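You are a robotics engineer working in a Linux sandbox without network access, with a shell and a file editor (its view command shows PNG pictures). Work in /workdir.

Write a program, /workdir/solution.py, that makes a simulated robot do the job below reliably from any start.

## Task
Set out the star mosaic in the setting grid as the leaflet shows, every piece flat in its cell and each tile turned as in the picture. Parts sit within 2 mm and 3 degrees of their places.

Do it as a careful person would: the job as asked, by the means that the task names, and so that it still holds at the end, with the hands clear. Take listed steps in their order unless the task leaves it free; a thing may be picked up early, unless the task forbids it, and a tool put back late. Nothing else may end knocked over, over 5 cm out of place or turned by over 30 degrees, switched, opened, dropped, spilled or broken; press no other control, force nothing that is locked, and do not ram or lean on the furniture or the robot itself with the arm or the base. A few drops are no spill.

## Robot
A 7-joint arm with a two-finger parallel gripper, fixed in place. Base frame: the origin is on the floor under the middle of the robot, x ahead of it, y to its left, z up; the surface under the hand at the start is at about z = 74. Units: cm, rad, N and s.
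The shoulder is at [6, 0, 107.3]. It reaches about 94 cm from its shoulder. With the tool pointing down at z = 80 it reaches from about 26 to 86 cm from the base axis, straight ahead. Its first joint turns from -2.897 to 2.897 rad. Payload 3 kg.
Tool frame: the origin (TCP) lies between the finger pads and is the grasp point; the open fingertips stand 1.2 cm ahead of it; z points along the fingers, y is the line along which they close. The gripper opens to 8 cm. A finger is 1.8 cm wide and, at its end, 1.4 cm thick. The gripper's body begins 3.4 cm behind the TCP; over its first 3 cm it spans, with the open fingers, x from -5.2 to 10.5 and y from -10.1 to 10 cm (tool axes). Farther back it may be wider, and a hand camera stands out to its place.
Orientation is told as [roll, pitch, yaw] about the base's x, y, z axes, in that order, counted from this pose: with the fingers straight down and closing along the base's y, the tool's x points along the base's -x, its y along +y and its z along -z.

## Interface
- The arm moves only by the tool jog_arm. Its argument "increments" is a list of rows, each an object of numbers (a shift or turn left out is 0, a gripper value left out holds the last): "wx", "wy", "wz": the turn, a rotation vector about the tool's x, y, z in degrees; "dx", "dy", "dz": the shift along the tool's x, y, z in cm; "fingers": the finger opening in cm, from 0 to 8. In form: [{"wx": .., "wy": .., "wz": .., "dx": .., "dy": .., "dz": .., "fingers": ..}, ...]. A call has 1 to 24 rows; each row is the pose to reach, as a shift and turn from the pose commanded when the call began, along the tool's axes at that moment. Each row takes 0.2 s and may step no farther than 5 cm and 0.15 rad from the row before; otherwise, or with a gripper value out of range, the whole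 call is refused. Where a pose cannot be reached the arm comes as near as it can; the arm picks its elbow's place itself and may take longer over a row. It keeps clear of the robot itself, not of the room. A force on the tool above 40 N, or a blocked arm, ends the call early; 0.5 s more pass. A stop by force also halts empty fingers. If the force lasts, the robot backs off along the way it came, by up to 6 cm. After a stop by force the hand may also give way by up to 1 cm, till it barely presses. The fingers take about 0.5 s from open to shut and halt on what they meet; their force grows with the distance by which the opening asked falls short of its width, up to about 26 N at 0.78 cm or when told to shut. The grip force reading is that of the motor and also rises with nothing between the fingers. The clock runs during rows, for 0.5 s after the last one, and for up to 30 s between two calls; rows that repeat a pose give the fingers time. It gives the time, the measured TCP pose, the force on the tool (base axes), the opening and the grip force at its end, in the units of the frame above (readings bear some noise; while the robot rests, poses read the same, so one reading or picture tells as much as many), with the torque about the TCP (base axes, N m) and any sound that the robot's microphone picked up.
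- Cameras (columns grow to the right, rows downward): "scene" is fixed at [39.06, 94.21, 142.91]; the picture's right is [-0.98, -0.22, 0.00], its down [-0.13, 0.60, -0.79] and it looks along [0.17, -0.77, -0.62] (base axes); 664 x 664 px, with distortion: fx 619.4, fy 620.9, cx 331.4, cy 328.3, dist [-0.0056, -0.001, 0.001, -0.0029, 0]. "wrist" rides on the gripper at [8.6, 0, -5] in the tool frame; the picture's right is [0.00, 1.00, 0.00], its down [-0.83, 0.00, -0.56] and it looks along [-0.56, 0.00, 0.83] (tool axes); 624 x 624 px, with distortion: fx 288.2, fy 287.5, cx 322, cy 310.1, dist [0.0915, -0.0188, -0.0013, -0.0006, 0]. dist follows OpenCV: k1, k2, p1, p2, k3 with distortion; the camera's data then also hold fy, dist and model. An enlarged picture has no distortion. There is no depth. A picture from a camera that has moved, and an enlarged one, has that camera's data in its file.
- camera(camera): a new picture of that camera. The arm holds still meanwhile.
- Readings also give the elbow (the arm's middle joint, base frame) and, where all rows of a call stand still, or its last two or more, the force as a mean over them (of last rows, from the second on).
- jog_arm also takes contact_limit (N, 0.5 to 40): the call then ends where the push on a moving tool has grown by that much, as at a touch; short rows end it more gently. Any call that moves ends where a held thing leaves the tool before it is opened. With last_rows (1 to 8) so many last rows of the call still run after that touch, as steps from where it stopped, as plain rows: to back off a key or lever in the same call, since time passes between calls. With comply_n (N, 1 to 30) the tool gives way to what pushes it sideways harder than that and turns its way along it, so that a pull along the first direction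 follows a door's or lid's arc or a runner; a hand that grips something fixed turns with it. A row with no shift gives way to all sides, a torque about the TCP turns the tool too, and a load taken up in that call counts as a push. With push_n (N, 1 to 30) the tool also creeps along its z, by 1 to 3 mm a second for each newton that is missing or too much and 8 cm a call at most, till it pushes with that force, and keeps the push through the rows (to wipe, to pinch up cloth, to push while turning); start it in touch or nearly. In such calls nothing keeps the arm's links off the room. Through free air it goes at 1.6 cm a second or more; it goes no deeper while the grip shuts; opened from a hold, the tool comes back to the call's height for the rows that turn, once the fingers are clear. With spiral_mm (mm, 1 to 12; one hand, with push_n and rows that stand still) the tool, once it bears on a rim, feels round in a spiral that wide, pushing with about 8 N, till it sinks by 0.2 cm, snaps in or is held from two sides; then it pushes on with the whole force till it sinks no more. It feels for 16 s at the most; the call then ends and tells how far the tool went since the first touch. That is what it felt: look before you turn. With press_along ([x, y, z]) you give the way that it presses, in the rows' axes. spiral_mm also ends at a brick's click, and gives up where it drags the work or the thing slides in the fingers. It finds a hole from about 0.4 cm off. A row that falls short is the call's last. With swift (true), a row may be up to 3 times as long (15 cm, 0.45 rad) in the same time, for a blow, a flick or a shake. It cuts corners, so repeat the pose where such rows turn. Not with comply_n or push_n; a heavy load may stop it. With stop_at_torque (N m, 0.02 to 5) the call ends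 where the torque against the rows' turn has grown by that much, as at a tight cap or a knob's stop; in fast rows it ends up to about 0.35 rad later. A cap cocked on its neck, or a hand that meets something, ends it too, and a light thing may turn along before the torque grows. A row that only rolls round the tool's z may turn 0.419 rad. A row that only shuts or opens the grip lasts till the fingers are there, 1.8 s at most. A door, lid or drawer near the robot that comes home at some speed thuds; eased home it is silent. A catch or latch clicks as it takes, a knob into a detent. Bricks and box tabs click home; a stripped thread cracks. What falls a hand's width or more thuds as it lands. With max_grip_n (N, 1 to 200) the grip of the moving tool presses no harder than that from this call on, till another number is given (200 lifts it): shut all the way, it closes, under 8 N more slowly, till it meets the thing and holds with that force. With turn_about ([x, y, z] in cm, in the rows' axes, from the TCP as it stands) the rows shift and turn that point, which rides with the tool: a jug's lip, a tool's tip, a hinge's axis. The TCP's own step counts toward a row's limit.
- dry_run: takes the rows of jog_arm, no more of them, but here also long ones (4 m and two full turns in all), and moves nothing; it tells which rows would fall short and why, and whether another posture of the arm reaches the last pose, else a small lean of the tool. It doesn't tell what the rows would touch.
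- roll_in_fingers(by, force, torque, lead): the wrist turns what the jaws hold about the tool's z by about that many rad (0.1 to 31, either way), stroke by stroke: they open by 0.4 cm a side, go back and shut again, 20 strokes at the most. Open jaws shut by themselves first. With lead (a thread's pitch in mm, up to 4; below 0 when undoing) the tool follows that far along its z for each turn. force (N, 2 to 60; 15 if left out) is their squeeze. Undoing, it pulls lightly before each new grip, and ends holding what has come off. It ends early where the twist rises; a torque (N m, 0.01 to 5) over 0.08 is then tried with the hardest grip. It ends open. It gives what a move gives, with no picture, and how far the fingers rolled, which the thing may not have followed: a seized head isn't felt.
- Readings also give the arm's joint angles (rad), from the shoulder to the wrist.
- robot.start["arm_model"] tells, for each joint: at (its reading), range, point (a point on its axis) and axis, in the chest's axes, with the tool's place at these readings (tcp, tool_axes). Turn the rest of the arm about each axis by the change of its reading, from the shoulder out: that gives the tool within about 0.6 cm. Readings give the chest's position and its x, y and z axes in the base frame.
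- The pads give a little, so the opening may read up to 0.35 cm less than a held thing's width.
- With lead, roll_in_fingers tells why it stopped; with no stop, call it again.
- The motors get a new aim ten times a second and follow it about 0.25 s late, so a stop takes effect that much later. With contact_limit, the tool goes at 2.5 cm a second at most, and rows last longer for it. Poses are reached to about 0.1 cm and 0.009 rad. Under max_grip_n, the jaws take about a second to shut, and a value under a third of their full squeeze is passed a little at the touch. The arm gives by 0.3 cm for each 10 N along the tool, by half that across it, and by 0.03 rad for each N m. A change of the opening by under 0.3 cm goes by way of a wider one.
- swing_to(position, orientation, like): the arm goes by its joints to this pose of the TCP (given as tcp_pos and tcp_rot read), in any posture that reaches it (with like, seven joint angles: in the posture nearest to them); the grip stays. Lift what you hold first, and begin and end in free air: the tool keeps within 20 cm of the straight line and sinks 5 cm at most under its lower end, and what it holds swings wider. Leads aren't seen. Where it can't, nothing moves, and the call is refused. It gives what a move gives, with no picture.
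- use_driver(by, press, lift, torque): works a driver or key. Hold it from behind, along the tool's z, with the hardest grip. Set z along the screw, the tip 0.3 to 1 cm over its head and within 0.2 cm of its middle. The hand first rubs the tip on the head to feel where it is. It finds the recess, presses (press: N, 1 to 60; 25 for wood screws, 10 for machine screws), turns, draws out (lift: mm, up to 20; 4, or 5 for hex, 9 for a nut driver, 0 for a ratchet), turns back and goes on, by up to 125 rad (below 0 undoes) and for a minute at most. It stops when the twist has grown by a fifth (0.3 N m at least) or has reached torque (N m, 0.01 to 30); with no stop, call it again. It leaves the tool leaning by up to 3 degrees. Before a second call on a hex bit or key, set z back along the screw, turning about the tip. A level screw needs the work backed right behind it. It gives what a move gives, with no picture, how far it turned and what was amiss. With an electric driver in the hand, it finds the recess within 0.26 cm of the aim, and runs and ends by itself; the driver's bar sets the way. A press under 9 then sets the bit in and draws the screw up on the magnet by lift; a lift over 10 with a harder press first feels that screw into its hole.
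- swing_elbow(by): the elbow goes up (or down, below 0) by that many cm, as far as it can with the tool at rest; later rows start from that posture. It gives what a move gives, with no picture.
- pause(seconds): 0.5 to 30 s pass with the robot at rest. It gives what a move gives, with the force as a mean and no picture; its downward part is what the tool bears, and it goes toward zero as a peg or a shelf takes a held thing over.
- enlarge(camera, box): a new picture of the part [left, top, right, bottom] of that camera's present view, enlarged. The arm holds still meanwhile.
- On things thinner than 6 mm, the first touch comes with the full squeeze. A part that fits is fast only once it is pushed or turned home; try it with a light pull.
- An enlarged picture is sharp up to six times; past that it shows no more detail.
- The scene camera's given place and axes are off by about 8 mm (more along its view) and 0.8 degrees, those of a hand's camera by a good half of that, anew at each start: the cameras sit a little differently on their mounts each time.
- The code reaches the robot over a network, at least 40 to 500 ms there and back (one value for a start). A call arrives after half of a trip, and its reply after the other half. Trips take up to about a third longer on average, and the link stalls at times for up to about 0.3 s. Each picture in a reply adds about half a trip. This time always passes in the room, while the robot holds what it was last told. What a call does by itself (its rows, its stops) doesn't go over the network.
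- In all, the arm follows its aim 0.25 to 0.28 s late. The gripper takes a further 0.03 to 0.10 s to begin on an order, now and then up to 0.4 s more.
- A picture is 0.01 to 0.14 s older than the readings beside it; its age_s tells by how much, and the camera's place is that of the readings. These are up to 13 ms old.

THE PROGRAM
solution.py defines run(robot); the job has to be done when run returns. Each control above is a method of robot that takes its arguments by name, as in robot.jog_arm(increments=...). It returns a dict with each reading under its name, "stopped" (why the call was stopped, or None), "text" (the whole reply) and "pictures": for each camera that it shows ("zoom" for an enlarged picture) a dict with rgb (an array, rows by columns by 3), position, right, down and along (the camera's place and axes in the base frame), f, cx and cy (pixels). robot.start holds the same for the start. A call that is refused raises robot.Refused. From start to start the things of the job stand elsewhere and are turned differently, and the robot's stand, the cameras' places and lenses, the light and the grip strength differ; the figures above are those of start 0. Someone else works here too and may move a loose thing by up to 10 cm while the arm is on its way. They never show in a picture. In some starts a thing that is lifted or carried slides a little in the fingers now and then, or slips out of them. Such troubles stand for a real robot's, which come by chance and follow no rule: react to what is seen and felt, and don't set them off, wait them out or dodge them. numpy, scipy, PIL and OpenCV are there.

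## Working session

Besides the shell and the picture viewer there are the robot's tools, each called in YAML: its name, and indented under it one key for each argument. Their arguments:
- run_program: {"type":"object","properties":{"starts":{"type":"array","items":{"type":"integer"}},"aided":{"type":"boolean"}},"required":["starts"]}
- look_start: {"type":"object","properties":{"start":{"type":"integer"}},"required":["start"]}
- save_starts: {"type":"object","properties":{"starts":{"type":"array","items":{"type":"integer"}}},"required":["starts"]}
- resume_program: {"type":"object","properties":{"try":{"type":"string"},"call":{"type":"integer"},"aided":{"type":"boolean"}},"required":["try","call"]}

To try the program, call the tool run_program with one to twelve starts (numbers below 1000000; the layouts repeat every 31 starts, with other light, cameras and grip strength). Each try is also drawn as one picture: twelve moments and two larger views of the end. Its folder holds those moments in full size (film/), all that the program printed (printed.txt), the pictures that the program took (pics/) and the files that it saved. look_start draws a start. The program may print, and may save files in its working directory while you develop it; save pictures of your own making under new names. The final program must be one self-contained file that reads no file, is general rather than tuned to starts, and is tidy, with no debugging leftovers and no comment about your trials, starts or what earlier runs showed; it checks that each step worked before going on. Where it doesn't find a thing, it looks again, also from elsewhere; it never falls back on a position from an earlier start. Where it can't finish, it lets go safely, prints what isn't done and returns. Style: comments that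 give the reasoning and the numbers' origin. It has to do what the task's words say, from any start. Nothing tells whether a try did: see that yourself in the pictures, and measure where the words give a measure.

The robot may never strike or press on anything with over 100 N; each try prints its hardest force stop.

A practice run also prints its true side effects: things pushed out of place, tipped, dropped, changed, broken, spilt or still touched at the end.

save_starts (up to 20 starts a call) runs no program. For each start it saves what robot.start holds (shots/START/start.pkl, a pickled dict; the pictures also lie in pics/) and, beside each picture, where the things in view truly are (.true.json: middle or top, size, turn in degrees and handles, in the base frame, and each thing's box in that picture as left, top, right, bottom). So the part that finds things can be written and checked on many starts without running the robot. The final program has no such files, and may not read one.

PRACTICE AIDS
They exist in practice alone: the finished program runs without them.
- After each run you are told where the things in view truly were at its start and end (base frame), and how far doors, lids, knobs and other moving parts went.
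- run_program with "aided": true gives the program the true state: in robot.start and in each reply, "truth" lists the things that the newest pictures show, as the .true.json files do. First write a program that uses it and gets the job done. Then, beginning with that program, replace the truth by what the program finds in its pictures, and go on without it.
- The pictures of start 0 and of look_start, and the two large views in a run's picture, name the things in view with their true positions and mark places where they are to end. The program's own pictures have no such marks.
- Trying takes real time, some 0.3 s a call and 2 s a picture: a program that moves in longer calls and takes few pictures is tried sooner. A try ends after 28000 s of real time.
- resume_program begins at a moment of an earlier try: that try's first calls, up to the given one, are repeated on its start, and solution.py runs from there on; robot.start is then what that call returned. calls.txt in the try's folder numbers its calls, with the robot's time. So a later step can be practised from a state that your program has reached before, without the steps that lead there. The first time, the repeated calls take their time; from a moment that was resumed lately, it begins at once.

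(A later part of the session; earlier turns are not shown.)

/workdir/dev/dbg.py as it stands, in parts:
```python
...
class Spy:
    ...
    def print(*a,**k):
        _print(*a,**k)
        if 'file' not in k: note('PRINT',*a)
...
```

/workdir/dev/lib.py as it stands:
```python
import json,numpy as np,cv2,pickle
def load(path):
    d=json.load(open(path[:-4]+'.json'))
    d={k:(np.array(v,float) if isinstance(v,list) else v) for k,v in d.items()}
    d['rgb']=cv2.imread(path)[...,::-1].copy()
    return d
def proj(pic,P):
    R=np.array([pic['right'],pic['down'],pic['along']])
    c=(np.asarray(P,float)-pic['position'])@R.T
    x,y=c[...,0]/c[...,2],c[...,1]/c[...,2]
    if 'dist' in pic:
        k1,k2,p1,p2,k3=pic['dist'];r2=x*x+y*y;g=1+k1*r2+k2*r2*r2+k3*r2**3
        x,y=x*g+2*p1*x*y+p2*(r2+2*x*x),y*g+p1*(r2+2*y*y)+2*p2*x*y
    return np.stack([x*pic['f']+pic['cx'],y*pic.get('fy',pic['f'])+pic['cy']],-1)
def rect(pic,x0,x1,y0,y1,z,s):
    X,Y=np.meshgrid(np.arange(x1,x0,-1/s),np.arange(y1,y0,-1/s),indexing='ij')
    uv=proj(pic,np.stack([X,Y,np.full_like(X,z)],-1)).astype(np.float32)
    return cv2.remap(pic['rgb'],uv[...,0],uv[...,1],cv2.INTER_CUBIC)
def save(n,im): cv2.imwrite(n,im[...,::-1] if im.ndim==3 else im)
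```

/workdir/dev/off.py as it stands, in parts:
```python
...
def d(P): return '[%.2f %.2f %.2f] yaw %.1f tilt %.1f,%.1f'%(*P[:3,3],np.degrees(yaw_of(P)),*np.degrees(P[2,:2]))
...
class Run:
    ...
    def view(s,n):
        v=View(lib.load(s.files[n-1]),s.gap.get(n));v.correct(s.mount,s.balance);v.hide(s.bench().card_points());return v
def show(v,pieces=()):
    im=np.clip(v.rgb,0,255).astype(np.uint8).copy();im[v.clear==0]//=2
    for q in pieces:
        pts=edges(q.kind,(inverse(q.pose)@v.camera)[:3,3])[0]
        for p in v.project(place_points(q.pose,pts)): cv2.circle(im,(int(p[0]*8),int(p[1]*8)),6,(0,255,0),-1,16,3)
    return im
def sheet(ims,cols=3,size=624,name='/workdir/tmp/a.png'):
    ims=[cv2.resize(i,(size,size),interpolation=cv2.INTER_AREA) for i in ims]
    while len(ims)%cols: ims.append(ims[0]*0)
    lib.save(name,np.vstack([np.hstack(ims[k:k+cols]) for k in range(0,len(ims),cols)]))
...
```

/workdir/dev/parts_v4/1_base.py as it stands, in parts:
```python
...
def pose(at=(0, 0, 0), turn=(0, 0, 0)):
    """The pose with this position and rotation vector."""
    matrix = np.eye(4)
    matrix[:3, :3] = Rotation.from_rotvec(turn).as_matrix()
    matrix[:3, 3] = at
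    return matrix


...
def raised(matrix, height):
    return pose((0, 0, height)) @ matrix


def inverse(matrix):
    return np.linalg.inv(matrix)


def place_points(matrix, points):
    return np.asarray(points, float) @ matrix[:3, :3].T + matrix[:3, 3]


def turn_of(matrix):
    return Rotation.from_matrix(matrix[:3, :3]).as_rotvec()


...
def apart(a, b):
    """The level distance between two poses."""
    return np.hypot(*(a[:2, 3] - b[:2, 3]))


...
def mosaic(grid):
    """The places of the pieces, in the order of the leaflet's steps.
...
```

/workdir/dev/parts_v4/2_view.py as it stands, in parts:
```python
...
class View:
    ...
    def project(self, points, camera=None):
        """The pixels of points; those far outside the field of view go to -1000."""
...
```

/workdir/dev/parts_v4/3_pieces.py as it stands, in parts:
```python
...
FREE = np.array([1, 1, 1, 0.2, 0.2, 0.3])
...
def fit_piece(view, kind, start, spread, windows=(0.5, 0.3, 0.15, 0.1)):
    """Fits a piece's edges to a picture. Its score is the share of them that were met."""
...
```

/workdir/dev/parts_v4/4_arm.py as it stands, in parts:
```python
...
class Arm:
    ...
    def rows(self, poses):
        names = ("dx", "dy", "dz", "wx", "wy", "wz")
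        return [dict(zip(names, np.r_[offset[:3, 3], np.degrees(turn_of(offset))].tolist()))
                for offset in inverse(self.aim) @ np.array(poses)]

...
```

```bash
cd /workdir; cat > tmp/k1.py <<'E'
import sys;sys.path.insert(0,'/workdir/dev')
from off import *
for dd in sorted(glob.glob('/workdir/runs/01[2-6]*')):
    r=Run(dd.split('/')[-1]);v=r.view(10)
    xs=np.arange(6,12,0.02)
    out=[]
    for z in (0.6,1.6):
        p=v.project(place_points(v.tool,np.c_[xs,0*xs,0*xs+z]))
        out.append(xs[p[:,1]>4].max())
    print(dd[-11:],r.mount[:3,3].round(2),turn_of(r.mount).round(3),v.focal,v.centre,np.round(out,2),(inverse(v.tool)@v.camera)[:3,3].round(2))
E
python tmp/k1.py
```

```text
012_start32 [0.14 0.32 0.43] [-0.001  0.001 -0.005] [288.2 287.5] [321.5 309.6] [9.1  9.28] [ 8.09  0.14 -4.94]
012_start34 [ 0.29 -0.17  0.37] [-0.003 -0.001  0.001] [288.2 287.5] [321.5 309.6] [9.5  9.68] [ 8.53  0.29 -4.72]
012_start45 [0.33 0.38 0.08] [ 0.001 -0.002  0.005] [288.2 287.5] [321.5 309.6] [9.32 9.5 ] [ 8.24  0.33 -5.27]
013_start33 [-0.07 -0.02 -0.55] [0.01  0.001 0.001] [288.2 287.5] [321.5 309.6] [10.12 10.32] [ 8.93 -0.07 -5.56]
014_start36 [-0.54  0.29 -1.12] [ 0.007  0.001 -0.008] [288.2 287.5] [321.5 309.6] [10.3  10.48] [ 8.99 -0.54 -6.21]
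014_start40 [ 0.34 -0.03 -0.83] [0.007 0.007 0.003] [288.2 287.5] [321.5 309.6] [10.3 10.5] [ 9.09  0.34 -5.79]
015_start31 [ 0.08 -0.28 -0.99] [ 0.007 -0.001  0.005] [288.2 287.5] [321.5 309.6] [10.6 10.8] [ 9.39  0.08 -5.79]
015_start35 [-0.02 -0.1   0.07] [-0.012 -0.007 -0.004] [288.2 287.5] [321.5 309.6] [9.6  9.78] [ 8.64 -0.02 -5.01]
015_start37 [-0.03  0.08 -0.47] [ 0.006 -0.001  0.004] [288.2 287.5] [321.5 309.6] [ 9.96 10.16] [ 8.8  -0.03 -5.55]
015_start38 [ 0.34 -0.06  0.67] [-0.002  0.     0.006] [288.2 287.5] [321.5 309.6] [9.2  9.38] [ 8.27  0.34 -4.53]
016_start39 [-0.03 -0.3   0.07] [-0.004  0.005  0.001] [288.2 287.5] [321.5 309.6] [9.8  9.98] [ 8.81 -0.03 -4.9 ]
016_start41 [ 0.2  -0.18  0.51] [-0.004 -0.004 -0.   ] [288.2 287.5] [321.5 309.6] [9.4  9.58] [ 8.46  0.2  -4.59]
016_start42 [0.08 0.21 0.18] [-0.001 -0.004  0.003] [288.2 287.5] [321.5 309.6] [9.36 9.54] [ 8.33  0.08 -5.09]
016_start43 [ 0.43  0.3  -0.29] [0.    0.008 0.002] [288.2 287.5] [321.5 309.6] [9.64 9.82] [ 8.51  0.43 -5.53]
016_start44 [-0.45 -0.51  0.69] [ 0.004  0.004 -0.005] [288.2 287.5] [321.5 309.6] [9.54 9.74] [ 8.63 -0.45 -4.26]
016_start46 [-0.17  0.28 -0.04] [-0.001 -0.009 -0.004] [288.2 287.5] [321.5 309.6] [9.46 9.66] [ 8.39 -0.17 -5.32]
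016_start47 [0.58 0.43 0.44] [ 0.001 -0.002 -0.   ] [288.2 287.5] [321.5 309.6] [9.02 9.2 ] [ 7.99  0.58 -5.  ]
016_start48 [0.15 0.09 1.18] [-0.007 -0.001 -0.002] [288.2 287.5] [321.5 309.6] [8.7  8.88] [ 7.86  0.15 -4.19]
```

```bash
cd /workdir; cat > tmp/k2.py <<'E'
import sys;sys.path.insert(0,'/workdir/dev')
from off import *
r=Run('016_start48');slot=mosaic(r.grid)[18]
print(slot.name,d(slot.pose))
ims=[]
for n in (77,79,84,96):
    v=r.view(n);print('view',n,'camera',(inverse(slot.pose)@v.camera)[:3,3],[d(inverse(slot.pose)@t.pose) for t in r.truth[n] if t.kind=='strip' and apart(t.pose,slot.pose)<3])
    best=[]
    for name,sp in (('free',FREE),('tight',np.array([1,1,0.1,0.2,0.2,0.3]))):
        for sh in (-1.4,-0.7,0,0.7,1.4):
            f=fit_piece(v,'strip',raised(slot.pose,0.3)@pose((sh,0,0)),sp)
            print('  ',name,sh,'%.2f'%f.score,d(inverse(slot.pose)@f.pose));best.append(f)
    ims.append(show(v,[max(best[5:],key=lambda f:f.score)]))
sheet(ims,2,800)
E
python tmp/k2.py
```

```text
step 6, strip 3 [56.76 9.95 75.83] yaw -90.0 tilt 0.0,0.0
view 77 camera [-0.026 -7.863 12.64 ] ['[-0.85 0.04 0.27] yaw -180.0 tilt 0.0,0.0']
   free -1.4 0.99 [0.02 -1.05 2.20] yaw -0.1 tilt 0.1,0.0
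   free -0.7 0.67 [-0.94 -0.11 0.38] yaw 0.0 tilt -0.1,0.0
   free 0 0.00 [-1.82 -1.04 2.18] yaw 0.1 tilt -0.2,0.0
   free 0.7 0.00 [-0.89 -1.05 2.19] yaw 0.2 tilt -0.4,-0.0
   free 1.4 0.99 [0.46 -0.87 1.89] yaw 0.3 tilt -0.6,0.0
   tight -1.4 0.66 [-0.94 -0.11 0.37] yaw 0.1 tilt -0.1,0.0
   tight -0.7 0.67 [-0.93 -0.11 0.37] yaw 0.1 tilt -0.2,0.0
   tight 0 0.00 [-0.37 -0.08 0.31] yaw 0.1 tilt -0.2,0.0
   tight 0.7 0.00 [0.76 -0.07 0.28] yaw 0.2 tilt -0.5,-0.0
   tight 1.4 0.16 [1.31 -0.07 0.30] yaw 0.2 tilt -0.6,0.0
view 79 camera [-1.441 -8.444 13.648] ['[-0.85 0.04 0.27] yaw -180.0 tilt 0.0,0.0']
   free -1.4 0.45 [-1.15 -0.20 0.54] yaw -0.0 tilt 0.1,0.0
   free -0.7 0.81 [-0.75 -0.27 0.68] yaw 0.0 tilt 0.0,-0.0
   free 0 0.00 [-1.83 -1.12 2.32] yaw 0.2 tilt -0.2,-0.0
   free 0.7 0.00 [-1.15 -1.11 2.31] yaw 0.3 tilt -0.3,-0.0
   free 1.4 0.95 [0.32 -0.93 1.99] yaw 0.6 tilt -1.0,0.0
   tight -1.4 0.65 [-1.02 -0.09 0.35] yaw -0.1 tilt 0.3,0.0
   tight -0.7 0.68 [-0.99 -0.10 0.35] yaw -0.0 tilt 0.1,0.0
   tight 0 0.00 [-0.13 -0.07 0.30] yaw 0.1 tilt -0.0,-0.0
   tight 0.7 0.00 [0.67 -0.07 0.30] yaw 0.2 tilt -0.4,-0.0
   tight 1.4 0.00 [1.86 -0.07 0.30] yaw 0.2 tilt -0.4,0.0
view 84 camera [ 0.411  8.604 16.487] ['[-0.85 0.04 0.27] yaw -180.0 tilt 0.0,0.0']
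   free -1.4 0.72 [-0.91 0.27 0.66] yaw -0.4 tilt -1.2,0.0
   free -0.7 0.92 [-0.84 0.12 0.40] yaw 0.2 tilt -0.5,0.0
   free 0 0.98 [-0.37 0.37 0.85] yaw -0.7 tilt -1.7,0.0
   free 0.7 0.36 [0.57 0.30 0.69] yaw -0.7 tilt -1.7,0.0
   free 1.4 0.00 [1.13 0.39 0.89] yaw -0.6 tilt -1.5,-0.0
   tight -1.4 0.42 [-1.20 0.10 0.38] yaw 0.3 tilt -0.4,0.0
   tight -0.7 0.92 [-0.82 0.12 0.39] yaw 0.1 tilt -0.6,0.0
   tight 0 0.46 [-0.15 0.16 0.41] yaw -0.5 tilt -1.4,0.0
   tight 0.7 0.00 [0.69 0.16 0.41] yaw -0.5 tilt -1.3,0.0
   tight 1.4 0.00 [1.43 0.15 0.41] yaw -0.4 tilt -1.3,0.0
view 96 camera [ 0.124  7.903 16.718] ['[-0.85 0.04 0.27] yaw 179.0 tilt 0.0,0.0']
   free -1.4 0.77 [-0.83 0.39 0.88] yaw -0.3 tilt -0.8,-0.0
   free -0.7 0.99 [-0.84 0.17 0.40] yaw -0.1 tilt -0.7,0.1
   free 0 0.98 [-0.48 0.39 0.86] yaw -0.4 tilt -1.0,-0.0
   free 0.7 0.28 [0.50 0.40 0.90] yaw -0.3 tilt -0.8,-0.0
   free 1.4 0.00 [1.08 0.36 0.81] yaw -0.3 tilt -0.8,0.0
   tight -1.4 0.47 [-1.15 0.19 0.43] yaw -0.1 tilt -0.8,0.0
   tight -0.7 1.00 [-0.82 0.17 0.39] yaw -0.2 tilt -0.8,0.1
   tight 0 0.48 [-0.21 0.19 0.43] yaw -0.3 tilt -1.1,0.0
   tight 0.7 0.00 [0.65 0.18 0.41] yaw -0.3 tilt -1.1,0.0
   tight 1.4 0.00 [1.12 0.18 0.40] yaw -0.3 tilt -1.1,0.0
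```

View /workdir/tmp/a.png

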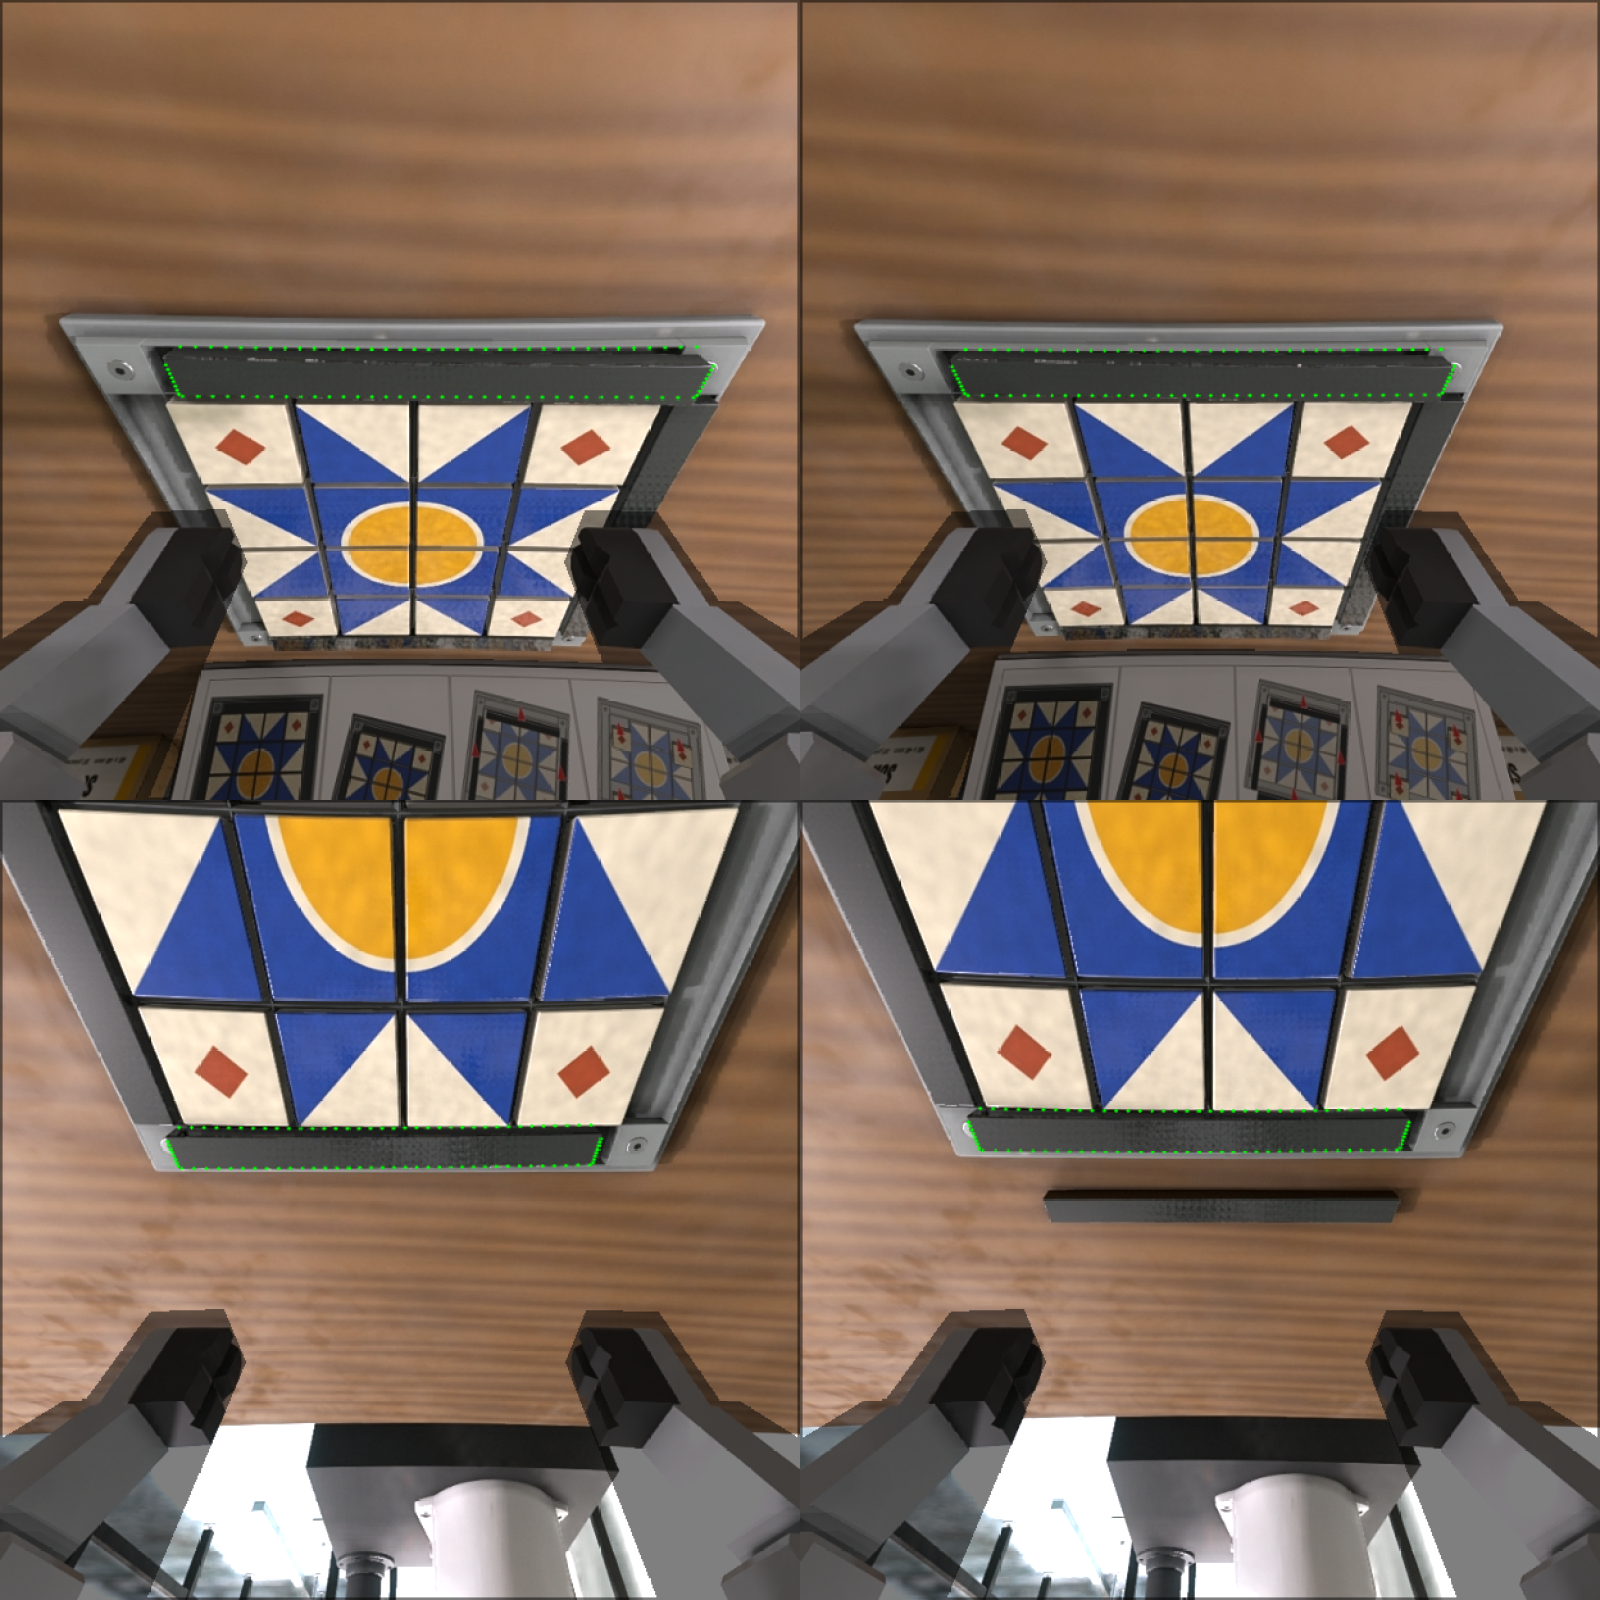

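```bash
cd /workdir; cat > tmp/k3.py <<'E'
import sys;sys.path.insert(0,'/workdir/dev')
from off import *
for dd in sorted(glob.glob('/workdir/runs/01[2-6]*')):
    r=Run(dd.split('/')[-1]);calls=[e for e in r.log if e[0]=='call' and e[1]!='dry_run']
    for i,e in enumerate(calls):
        if e[3].get('stopped') and '40 N' in e[3]['stopped']:
            print(dd[-11:])
            for c in calls[i-3:i+2]:
                k=dict(c[2]);rows=k.pop('increments',[])
                print('  ',c[1],k,len(rows),{a:round(b,2) for a,b in rows[-1].items() if abs(b)>0.005} if rows else '',rows[0].get('fingers') if rows else '',[c[3].get(x) for x in ('time','tcp_pos','wrist_force','finger_gap')])
            print(e[3]['text'][:600])
E
python tmp/k3.py; ls runs/016_start48 runs/016_start48/film | head -40
```

```text
015_start37
   camera {'camera': 'wrist'} 0   [None, None, None, None]
   jog_arm {} 2 {'dx': 0.07, 'dy': 0.01, 'dz': 0.94, 'wx': 0.03, 'wy': 0.03, 'wz': 0.07} None [1073.9, [66.74, 21.46, 77.77], [0.4, 0.8, -0.5], 1.71]
   jog_arm {'contact_limit': 3.0} 16 {'dz': 1.55} None [1076.7, [66.74, 21.47, 77.01], [-0.2, -0.2, -0.8], 1.71]
   jog_arm {} 2 {} 2.4 [1077.7, [66.7, 21.43, 77.09], [-0.9, -0.5, 0.1], 2.41]
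   jog_arm {} 1 {} None [1079.1, [66.7, 21.42, 77.09], [-0.2, -0.6, -0.6], 2.61]
time: 1077.7
tcp_pos: [66.7, 21.43, 77.09]
tcp_rot: [0.0, -0.002, 0.002]
wrist_force: [-0.9, -0.5, 0.1]
mean force: [-0.12, 0.07, 2.09]
torque: [0.02, 0.01, 0.0]
finger_gap: 2.41
grip_force: 0.0
joint angles: [0.286, 0.738, 0.054, 1.815, -0.066, 0.588, 0.379]
elbow: [32.16, 8.22, 125.06]
joints allow a turn about the tool's z of: [2.269, -4.538]
chest position: [-0.01, -0.0, 107.3]
chest axes: [[1.0, 0.0, 0.0], [0.0, 1.0, 0.0], [0.0, 0.0, 1.0]]
stops so far: 1, the hardest at 40 N
stopped in row 1: the force on the tool passed its limit at 40 N (the readings are from after the stop); the comma
016_start48
   camera {'camera': 'wrist'} 0   [None, None, None, None]
   jog_arm {} 7 {'dx': 0.39, 'dy': -0.48, 'dz': 8.44, 'wx': 0.03} 0.5 [1173.6, [57.17, 10.52, 79.81], [-0.3, 0.0, 0.0], 0.56]
   jog_arm {} 1 {'dz': 1.1, 'fingers': 0.5} 0.5 [1174.4, [57.2, 10.51, 78.75], [-0.3, -0.1, -0.3], 0.56]
   jog_arm {'contact_limit': 3.0} 18 {'dz': 1.7} None [1178.5, [57.07, 10.47, 77.32], [0.4, -0.6, 0.5], 0.56]
   jog_arm {} 1 {} None [1179.3, [57.06, 10.47, 77.32], [0.1, -0.7, 0.6], 0.55]
time: 1178.5
tcp_pos: [57.07, 10.47, 77.32]
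tcp_rot: [0.0, -0.002, -3.142]
wrist_force: [0.4, -0.6, 0.5]
torque: [0.0, 0.01, 0.01]
finger_gap: 0.56
grip_force: 0.0
joint angles: [0.145, 0.496, 0.049, 2.29, -0.065, 0.358, -2.894]
elbow: [27.86, 3.56, 131.21]
joints allow a turn about the tool's z of: [5.76, -1.396]
chest position: [-0.01, -0.0, 107.29]
chest axes: [[1.0, 0.0, 0.0001], [0.0, 1.0, 0.0], [-0.0001, 0.0, 1.0]]
stops so far: 1, the hardest at 40 N
stopped in row 18: the force on the tool passed its limit at 40 N (the readings are from after the stop); the commanded pose is now the me
016_start48
   jog_arm {} 19 {'dx': 1.02, 'dy': 1.74, 'dz': 6.61, 'wx': -0.08, 'wy': -0.03, 'wz': 90.25} 3.0 [1211.5, [57.03, 9.31, 82.71], [-0.3, 0.5, -0.3], 2.97]
   jog_arm {} 4 {'dx': -0.03, 'dz': 4.22, 'wz': 0.06} 3.0 [1213.0, [56.96, 9.39, 78.39], [-0.1, -0.5, -0.1], 2.97]
   jog_arm {'contact_limit': 4.0} 13 {'dz': 1.3} None [1216.2, [57.01, 9.51, 77.19], [-0.9, -0.4, 0.3], 2.97]
   jog_arm {} 2 {} 0.0 [1217.3, [56.94, 9.46, 77.3], [0.5, -0.1, 0.6], 0.0]
   jog_arm {} 1 {} None [1218.0, [56.93, 9.46, 77.28], [-0.9, -0.1, 0.7], 0.0]
time: 1217.3
tcp_pos: [56.94, 9.46, 77.3]
tcp_rot: [0.002, 0.0, 1.573]
wrist_force: [0.5, -0.1, 0.6]
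mean force: [-2.43, -0.34, 2.57]
torque: [-0.01, 0.04, 0.0]
finger_gap: 0.0
grip_force: 29.8
joint angles: [0.447, 0.506, -0.223, 2.293, 0.304, 0.368, -1.606]
elbow: [26.98, 7.71, 131.09]
joints allow a turn about the tool's z of: [4.189, -2.967]
chest position: [0.01, -0.0, 107.29]
chest axes: [[1.0, 0.0, -0.0001], [0.0, 1.0, 0.0], [0.0001, 0.0, 1.0]]
stops so far: 2, the hardest at 40 N
stopped in row 2: the force on the tool passed its limit at 40 N (the readings are from after the stop); th
runs/016_start48:
calls.txt
film
film.png
log.pkl
pics
printed.txt
solution.py
trace.txt

runs/016_start48/film:
00_0s.png
01_44s.png
02_85s.png
03_135s.png
04_212s.png
05_307s.png
06_482s.png
07_667s.png
08_872s.png
09_1020s.png
10_1194s.png
11_1380s.png
```

```bash
cd /workdir; python - <<'E'
import glob,re
import numpy as np
S={}
for f in sorted(glob.glob('runs/01[2-6]*/trace.txt')):
    kind=None
    for l in open(f):
        w=l.split()
        if w[2]=='plan': kind=w[4]
        if w[2]=='held':
            i=w.index('fits');a,b,n=float(w[i+1]),float(w[i+2]),int(w[i+3])
            S.setdefault(kind,[]).append(b)
            if n>1 or b<0.75: print(f[5:16],kind,' '.join(w[1:]))
for k,v in S.items(): print(k,len(v),np.percentile(v,[0,5,25,50]))
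S={}
for f in sorted(glob.glob('runs/01[2-6]*/trace.txt')):
    for l in open(f):
        w=l.split()
        if w[2]=='=====': kind=w[5]
        if w[2]=='inspect': S.setdefault(kind,[]).append(float(w[3]))
for k,v in S.items(): print(k,len(v),np.percentile(v,[0,5,25,50]))
E
```

```text
012_start32 strip p067 held [0.94 0.04 -0.56] yaw 0.4 tilt 2.7,-0.1 fits 0.81 0.81 19
012_start34 point p041 held [-0.02 -0.02 -0.63] yaw -179.9 tilt -0.0,0.0 fits 0.74 0.74 1
012_start34 strip p066 held [1.07 0.01 -0.57] yaw 0.0 tilt -0.0,0.0 fits 0.70 0.70 1
013_start33 point p037 held [0.03 0.07 -0.62] yaw 89.9 tilt -0.0,0.0 fits 0.71 0.71 1
013_start33 strip p161 held [1.58 0.00 -0.48] yaw 0.0 tilt -0.0,0.0 fits 1.00 1.00 19
014_start36 diamond p074 held [0.06 -0.01 -0.60] yaw 0.1 tilt 0.0,0.0 fits 0.69 0.69 1
014_start36 diamond p075 held [0.07 -0.02 -0.60] yaw -0.2 tilt 0.0,0.0 fits 0.66 0.66 1
014_start36 strip p084 held [1.60 0.01 -0.60] yaw -0.0 tilt 0.0,0.0 fits 0.70 0.70 1
014_start40 sun p026 held [0.01 -0.00 -0.56] yaw 0.3 tilt -0.0,0.0 fits 0.71 0.71 1
015_start31 strip p094 held [1.79 -0.06 -0.57] yaw 179.7 tilt 0.0,0.0 fits 0.94 0.95 19
015_start35 point p069 held [0.03 0.00 -0.65] yaw -89.3 tilt 0.0,0.0 fits 0.86 0.95 19Traceback (most recent call last):
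  File "<stdin>", line 8, in <module>
IndexError: list index out of range
```

```bash
cd /workdir; python - <<'E'
import glob,re
import numpy as np
S={}
for f in sorted(glob.glob('runs/01[2-6]*/trace.txt')):
    kind=None
    for l in open(f):
        w=l.split()+['']*3
        if w[2]=='plan': kind=w[4]
        if w[2]=='held':
            i=w.index('fits');a,b,n=float(w[i+1]),float(w[i+2]),int(w[i+3])
            S.setdefault(kind,[]).append(b)
            if f[5:16]>'015_start35' and (n>1 or b<0.7): print(f[5:16],kind,' '.join(w[1:]))
for k,v in S.items(): print(k,len(v),np.percentile(v,[0,5,25,50]))
S={}
for f in sorted(glob.glob('runs/01[2-6]*/trace.txt')):
    for l in open(f):
        w=l.split()+['']*3
        if w[2]=='=====': kind=w[5]
        if w[2]=='inspect': S.setdefault(kind,[]).append(float(w[3]))
for k,v in S.items(): print(k,len(v),np.percentile(v,[0,5,25,50]))
E
grep -h PRINT runs/01[5-6]*/trace.txt | grep -v "no piece stays" | cut -c1-150
```

```text
015_start37 point p045 held [0.00 0.04 -0.56] yaw -90.0 tilt 0.0,-0.0 fits 0.64 0.64 1   
015_start37 point p048 held [0.16 -0.01 -1.19] yaw 90.9 tilt -0.0,0.0 fits 0.61 0.93 19   
015_start37 point p054 held [0.09 -0.00 -0.93] yaw -89.4 tilt -0.4,-0.5 fits 0.95 0.95 19   
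015_start37 strip p098 held [1.49 0.01 -0.57] yaw 0.0 tilt 0.0,0.0 fits 0.99 1.00 19   
015_start37 strip p113 held [1.47 -0.04 -0.22] yaw -0.2 tilt 0.0,-0.0 fits 0.99 0.99 19   
016_start41 point p033 held [-0.13 0.03 -0.89] yaw 89.9 tilt -0.0,-0.0 fits 0.84 0.98 19   
016_start41 point p039 held [-0.15 0.00 -0.55] yaw -90.0 tilt 0.0,0.0 fits 0.99 0.99 19   
016_start41 diamond p061 held [-0.03 0.02 -1.07] yaw 90.3 tilt -0.0,0.0 fits 0.19 0.89 19   
016_start42 point p053 held [-0.04 0.03 -0.59] yaw -0.1 tilt 0.0,-0.0 fits 0.61 0.61 1   
016_start42 strip p078 held [1.70 -0.00 -0.64] yaw 180.0 tilt 0.0,0.0 fits 0.99 1.00 19   
016_start46 diamond p052 held [0.04 0.00 -0.46] yaw -0.0 tilt 0.0,0.0 fits 1.00 1.00 19   
016_start48 sun p018 held [-0.03 -0.02 -0.63] yaw 179.8 tilt 0.0,-0.0 fits 0.64 0.64 1   
016_start48 sun p023 held [0.04 0.01 -0.58] yaw -90.1 tilt 0.0,-0.0 fits 0.61 0.61 1   
016_start48 point p034 held [0.10 -0.01 -0.52] yaw 89.6 tilt -0.0,0.0 fits 0.68 0.68 1   
016_start48 diamond p063 held [0.14 -0.06 -0.76] yaw -89.2 tilt -0.2,-0.4 fits 0.64 0.64 19   
016_start48 diamond p067 held [0.10 0.00 -0.62] yaw -89.9 tilt 0.0,-0.0 fits 0.66 0.66 19   
016_start48 strip p076 held [2.20 0.00 -0.51] yaw -180.0 tilt -0.4,0.0 fits 0.00 0.53 19   
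sun 70 [0.61  0.759 0.87  0.92 ]
point 146 [0.61   0.7625 0.86   0.92  ]
diamond 69 [0.64  0.694 0.86  0.92 ]
strip 83 [0.53  0.836 0.95  0.98 ]
sun 73 [0.89  0.916 0.96  0.98 ]
point 141 [0.5  0.89 0.94 0.98]
diamond 70 [0.91 0.95 0.99 1.  ]
strip 80 [0.46  0.597 0.78  0.925]
 115.1 p014 PRINT Setting up anew: the leaflet was not found
 401.9 p037 PRINT step 2, sun 4: the piece is not felt where it was seen
1180.3 p097 PRINT The mosaic is set out.
 109.6 p014 PRINT Setting up anew: the leaflet was not found
 497.1 p045 PRINT step 3, point 1: the fingers did not close on the piece's width
1143.5 p100 PRINT The mosaic is set out.
 107.7 p014 PRINT Setting up anew: the leaflet was not found
1046.5 p095 PRINT step 6, strip 2: stopped in row 11: the held thing left the tool; the commanded pose is now the measured one
1077.7 p098 PRINT step 6, strip 2: stopped in row 1: the force on the tool passed its limit at 40 N (the readings are from after the stop); the comman
1127.6 p104 PRINT step 6, strip 2: the piece does not go down into its cell
1181.8 p110 PRINT step 6, strip 2: the piece does not go down into its cell
1234.4 p116 PRINT step 6, strip 2: the piece does not go down into its cell
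1288.2 p122 PRINT step 6, strip 2: the piece does not go down into its cell
1331.1 p124 PRINT step 6, strip 2: stopped in row 6: the held thing left the tool; the commanded pose is now the measured one
1480.6 p136 PRINT The mosaic is set out.
 114.4 p014 PRINT Setting up anew: the leaflet was not found
1093.7 p091 PRINT The mosaic is set out.
2207.5 p184 PRINT Not done (RuntimeError('time cap')): step 2, sun 3; step 2, sun 4; step 3, point 1; step 3, point 2; step 3, point 3; step 3, point 
 145.7 p015 PRINT step 2, sun 2: stopped in row 11: the held thing left the tool; the commanded pose is now the measured one
 526.9 p045 PRINT step 4, point 1: stopped in row 5: the held thing left the tool; the commanded pose is now the measured one
1036.8 p088 PRINT The mosaic is set out.
 148.7 p017 PRINT step 2, sun 2: a finger met something beside the piece
 967.2 p086 PRINT The mosaic is set out.
 198.0 p020 PRINT step 2, sun 3: the piece is not felt where it was seen
 963.5 p085 PRINT The mosaic is set out.
 933.4 p080 PRINT The mosaic is set out.
1051.3 p079 PRINT The mosaic is set out.
 931.0 p080 PRINT The mosaic is set out.
 466.4 p036 PRINT step 3, point 3: stopped in row 13: the held thing left the tool; the commanded pose is now the measured one
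 944.6 p077 PRINT step 6, strip 3: the piece is not seen at its cell
 960.1 p079 PRINT step 6, strip 3: the piece is not felt where it was seen
 992.6 p082 PRINT step 6, strip 3: the fingers did not close on the piece's width
1017.3 p084 PRINT step 6, strip 3: the piece is not felt where it was seen
1052.7 p086 PRINT step 6, strip 3: the fingers did not close on the piece's width
1138.9 p094 PRINT step 6, strip 3: the piece does not go down into its cell
1178.5 p096 PRINT step 6, strip 3: stopped in row 18: the force on the tool passed its limit at 40 N (the readings are from after the stop); the comma
1217.3 p099 PRINT step 6, strip 3: stopped in row 2: the force on the tool passed its limit at 40 N (the readings are from after the stop); the comman
1373.8 p112 PRINT The mosaic is set out.
```

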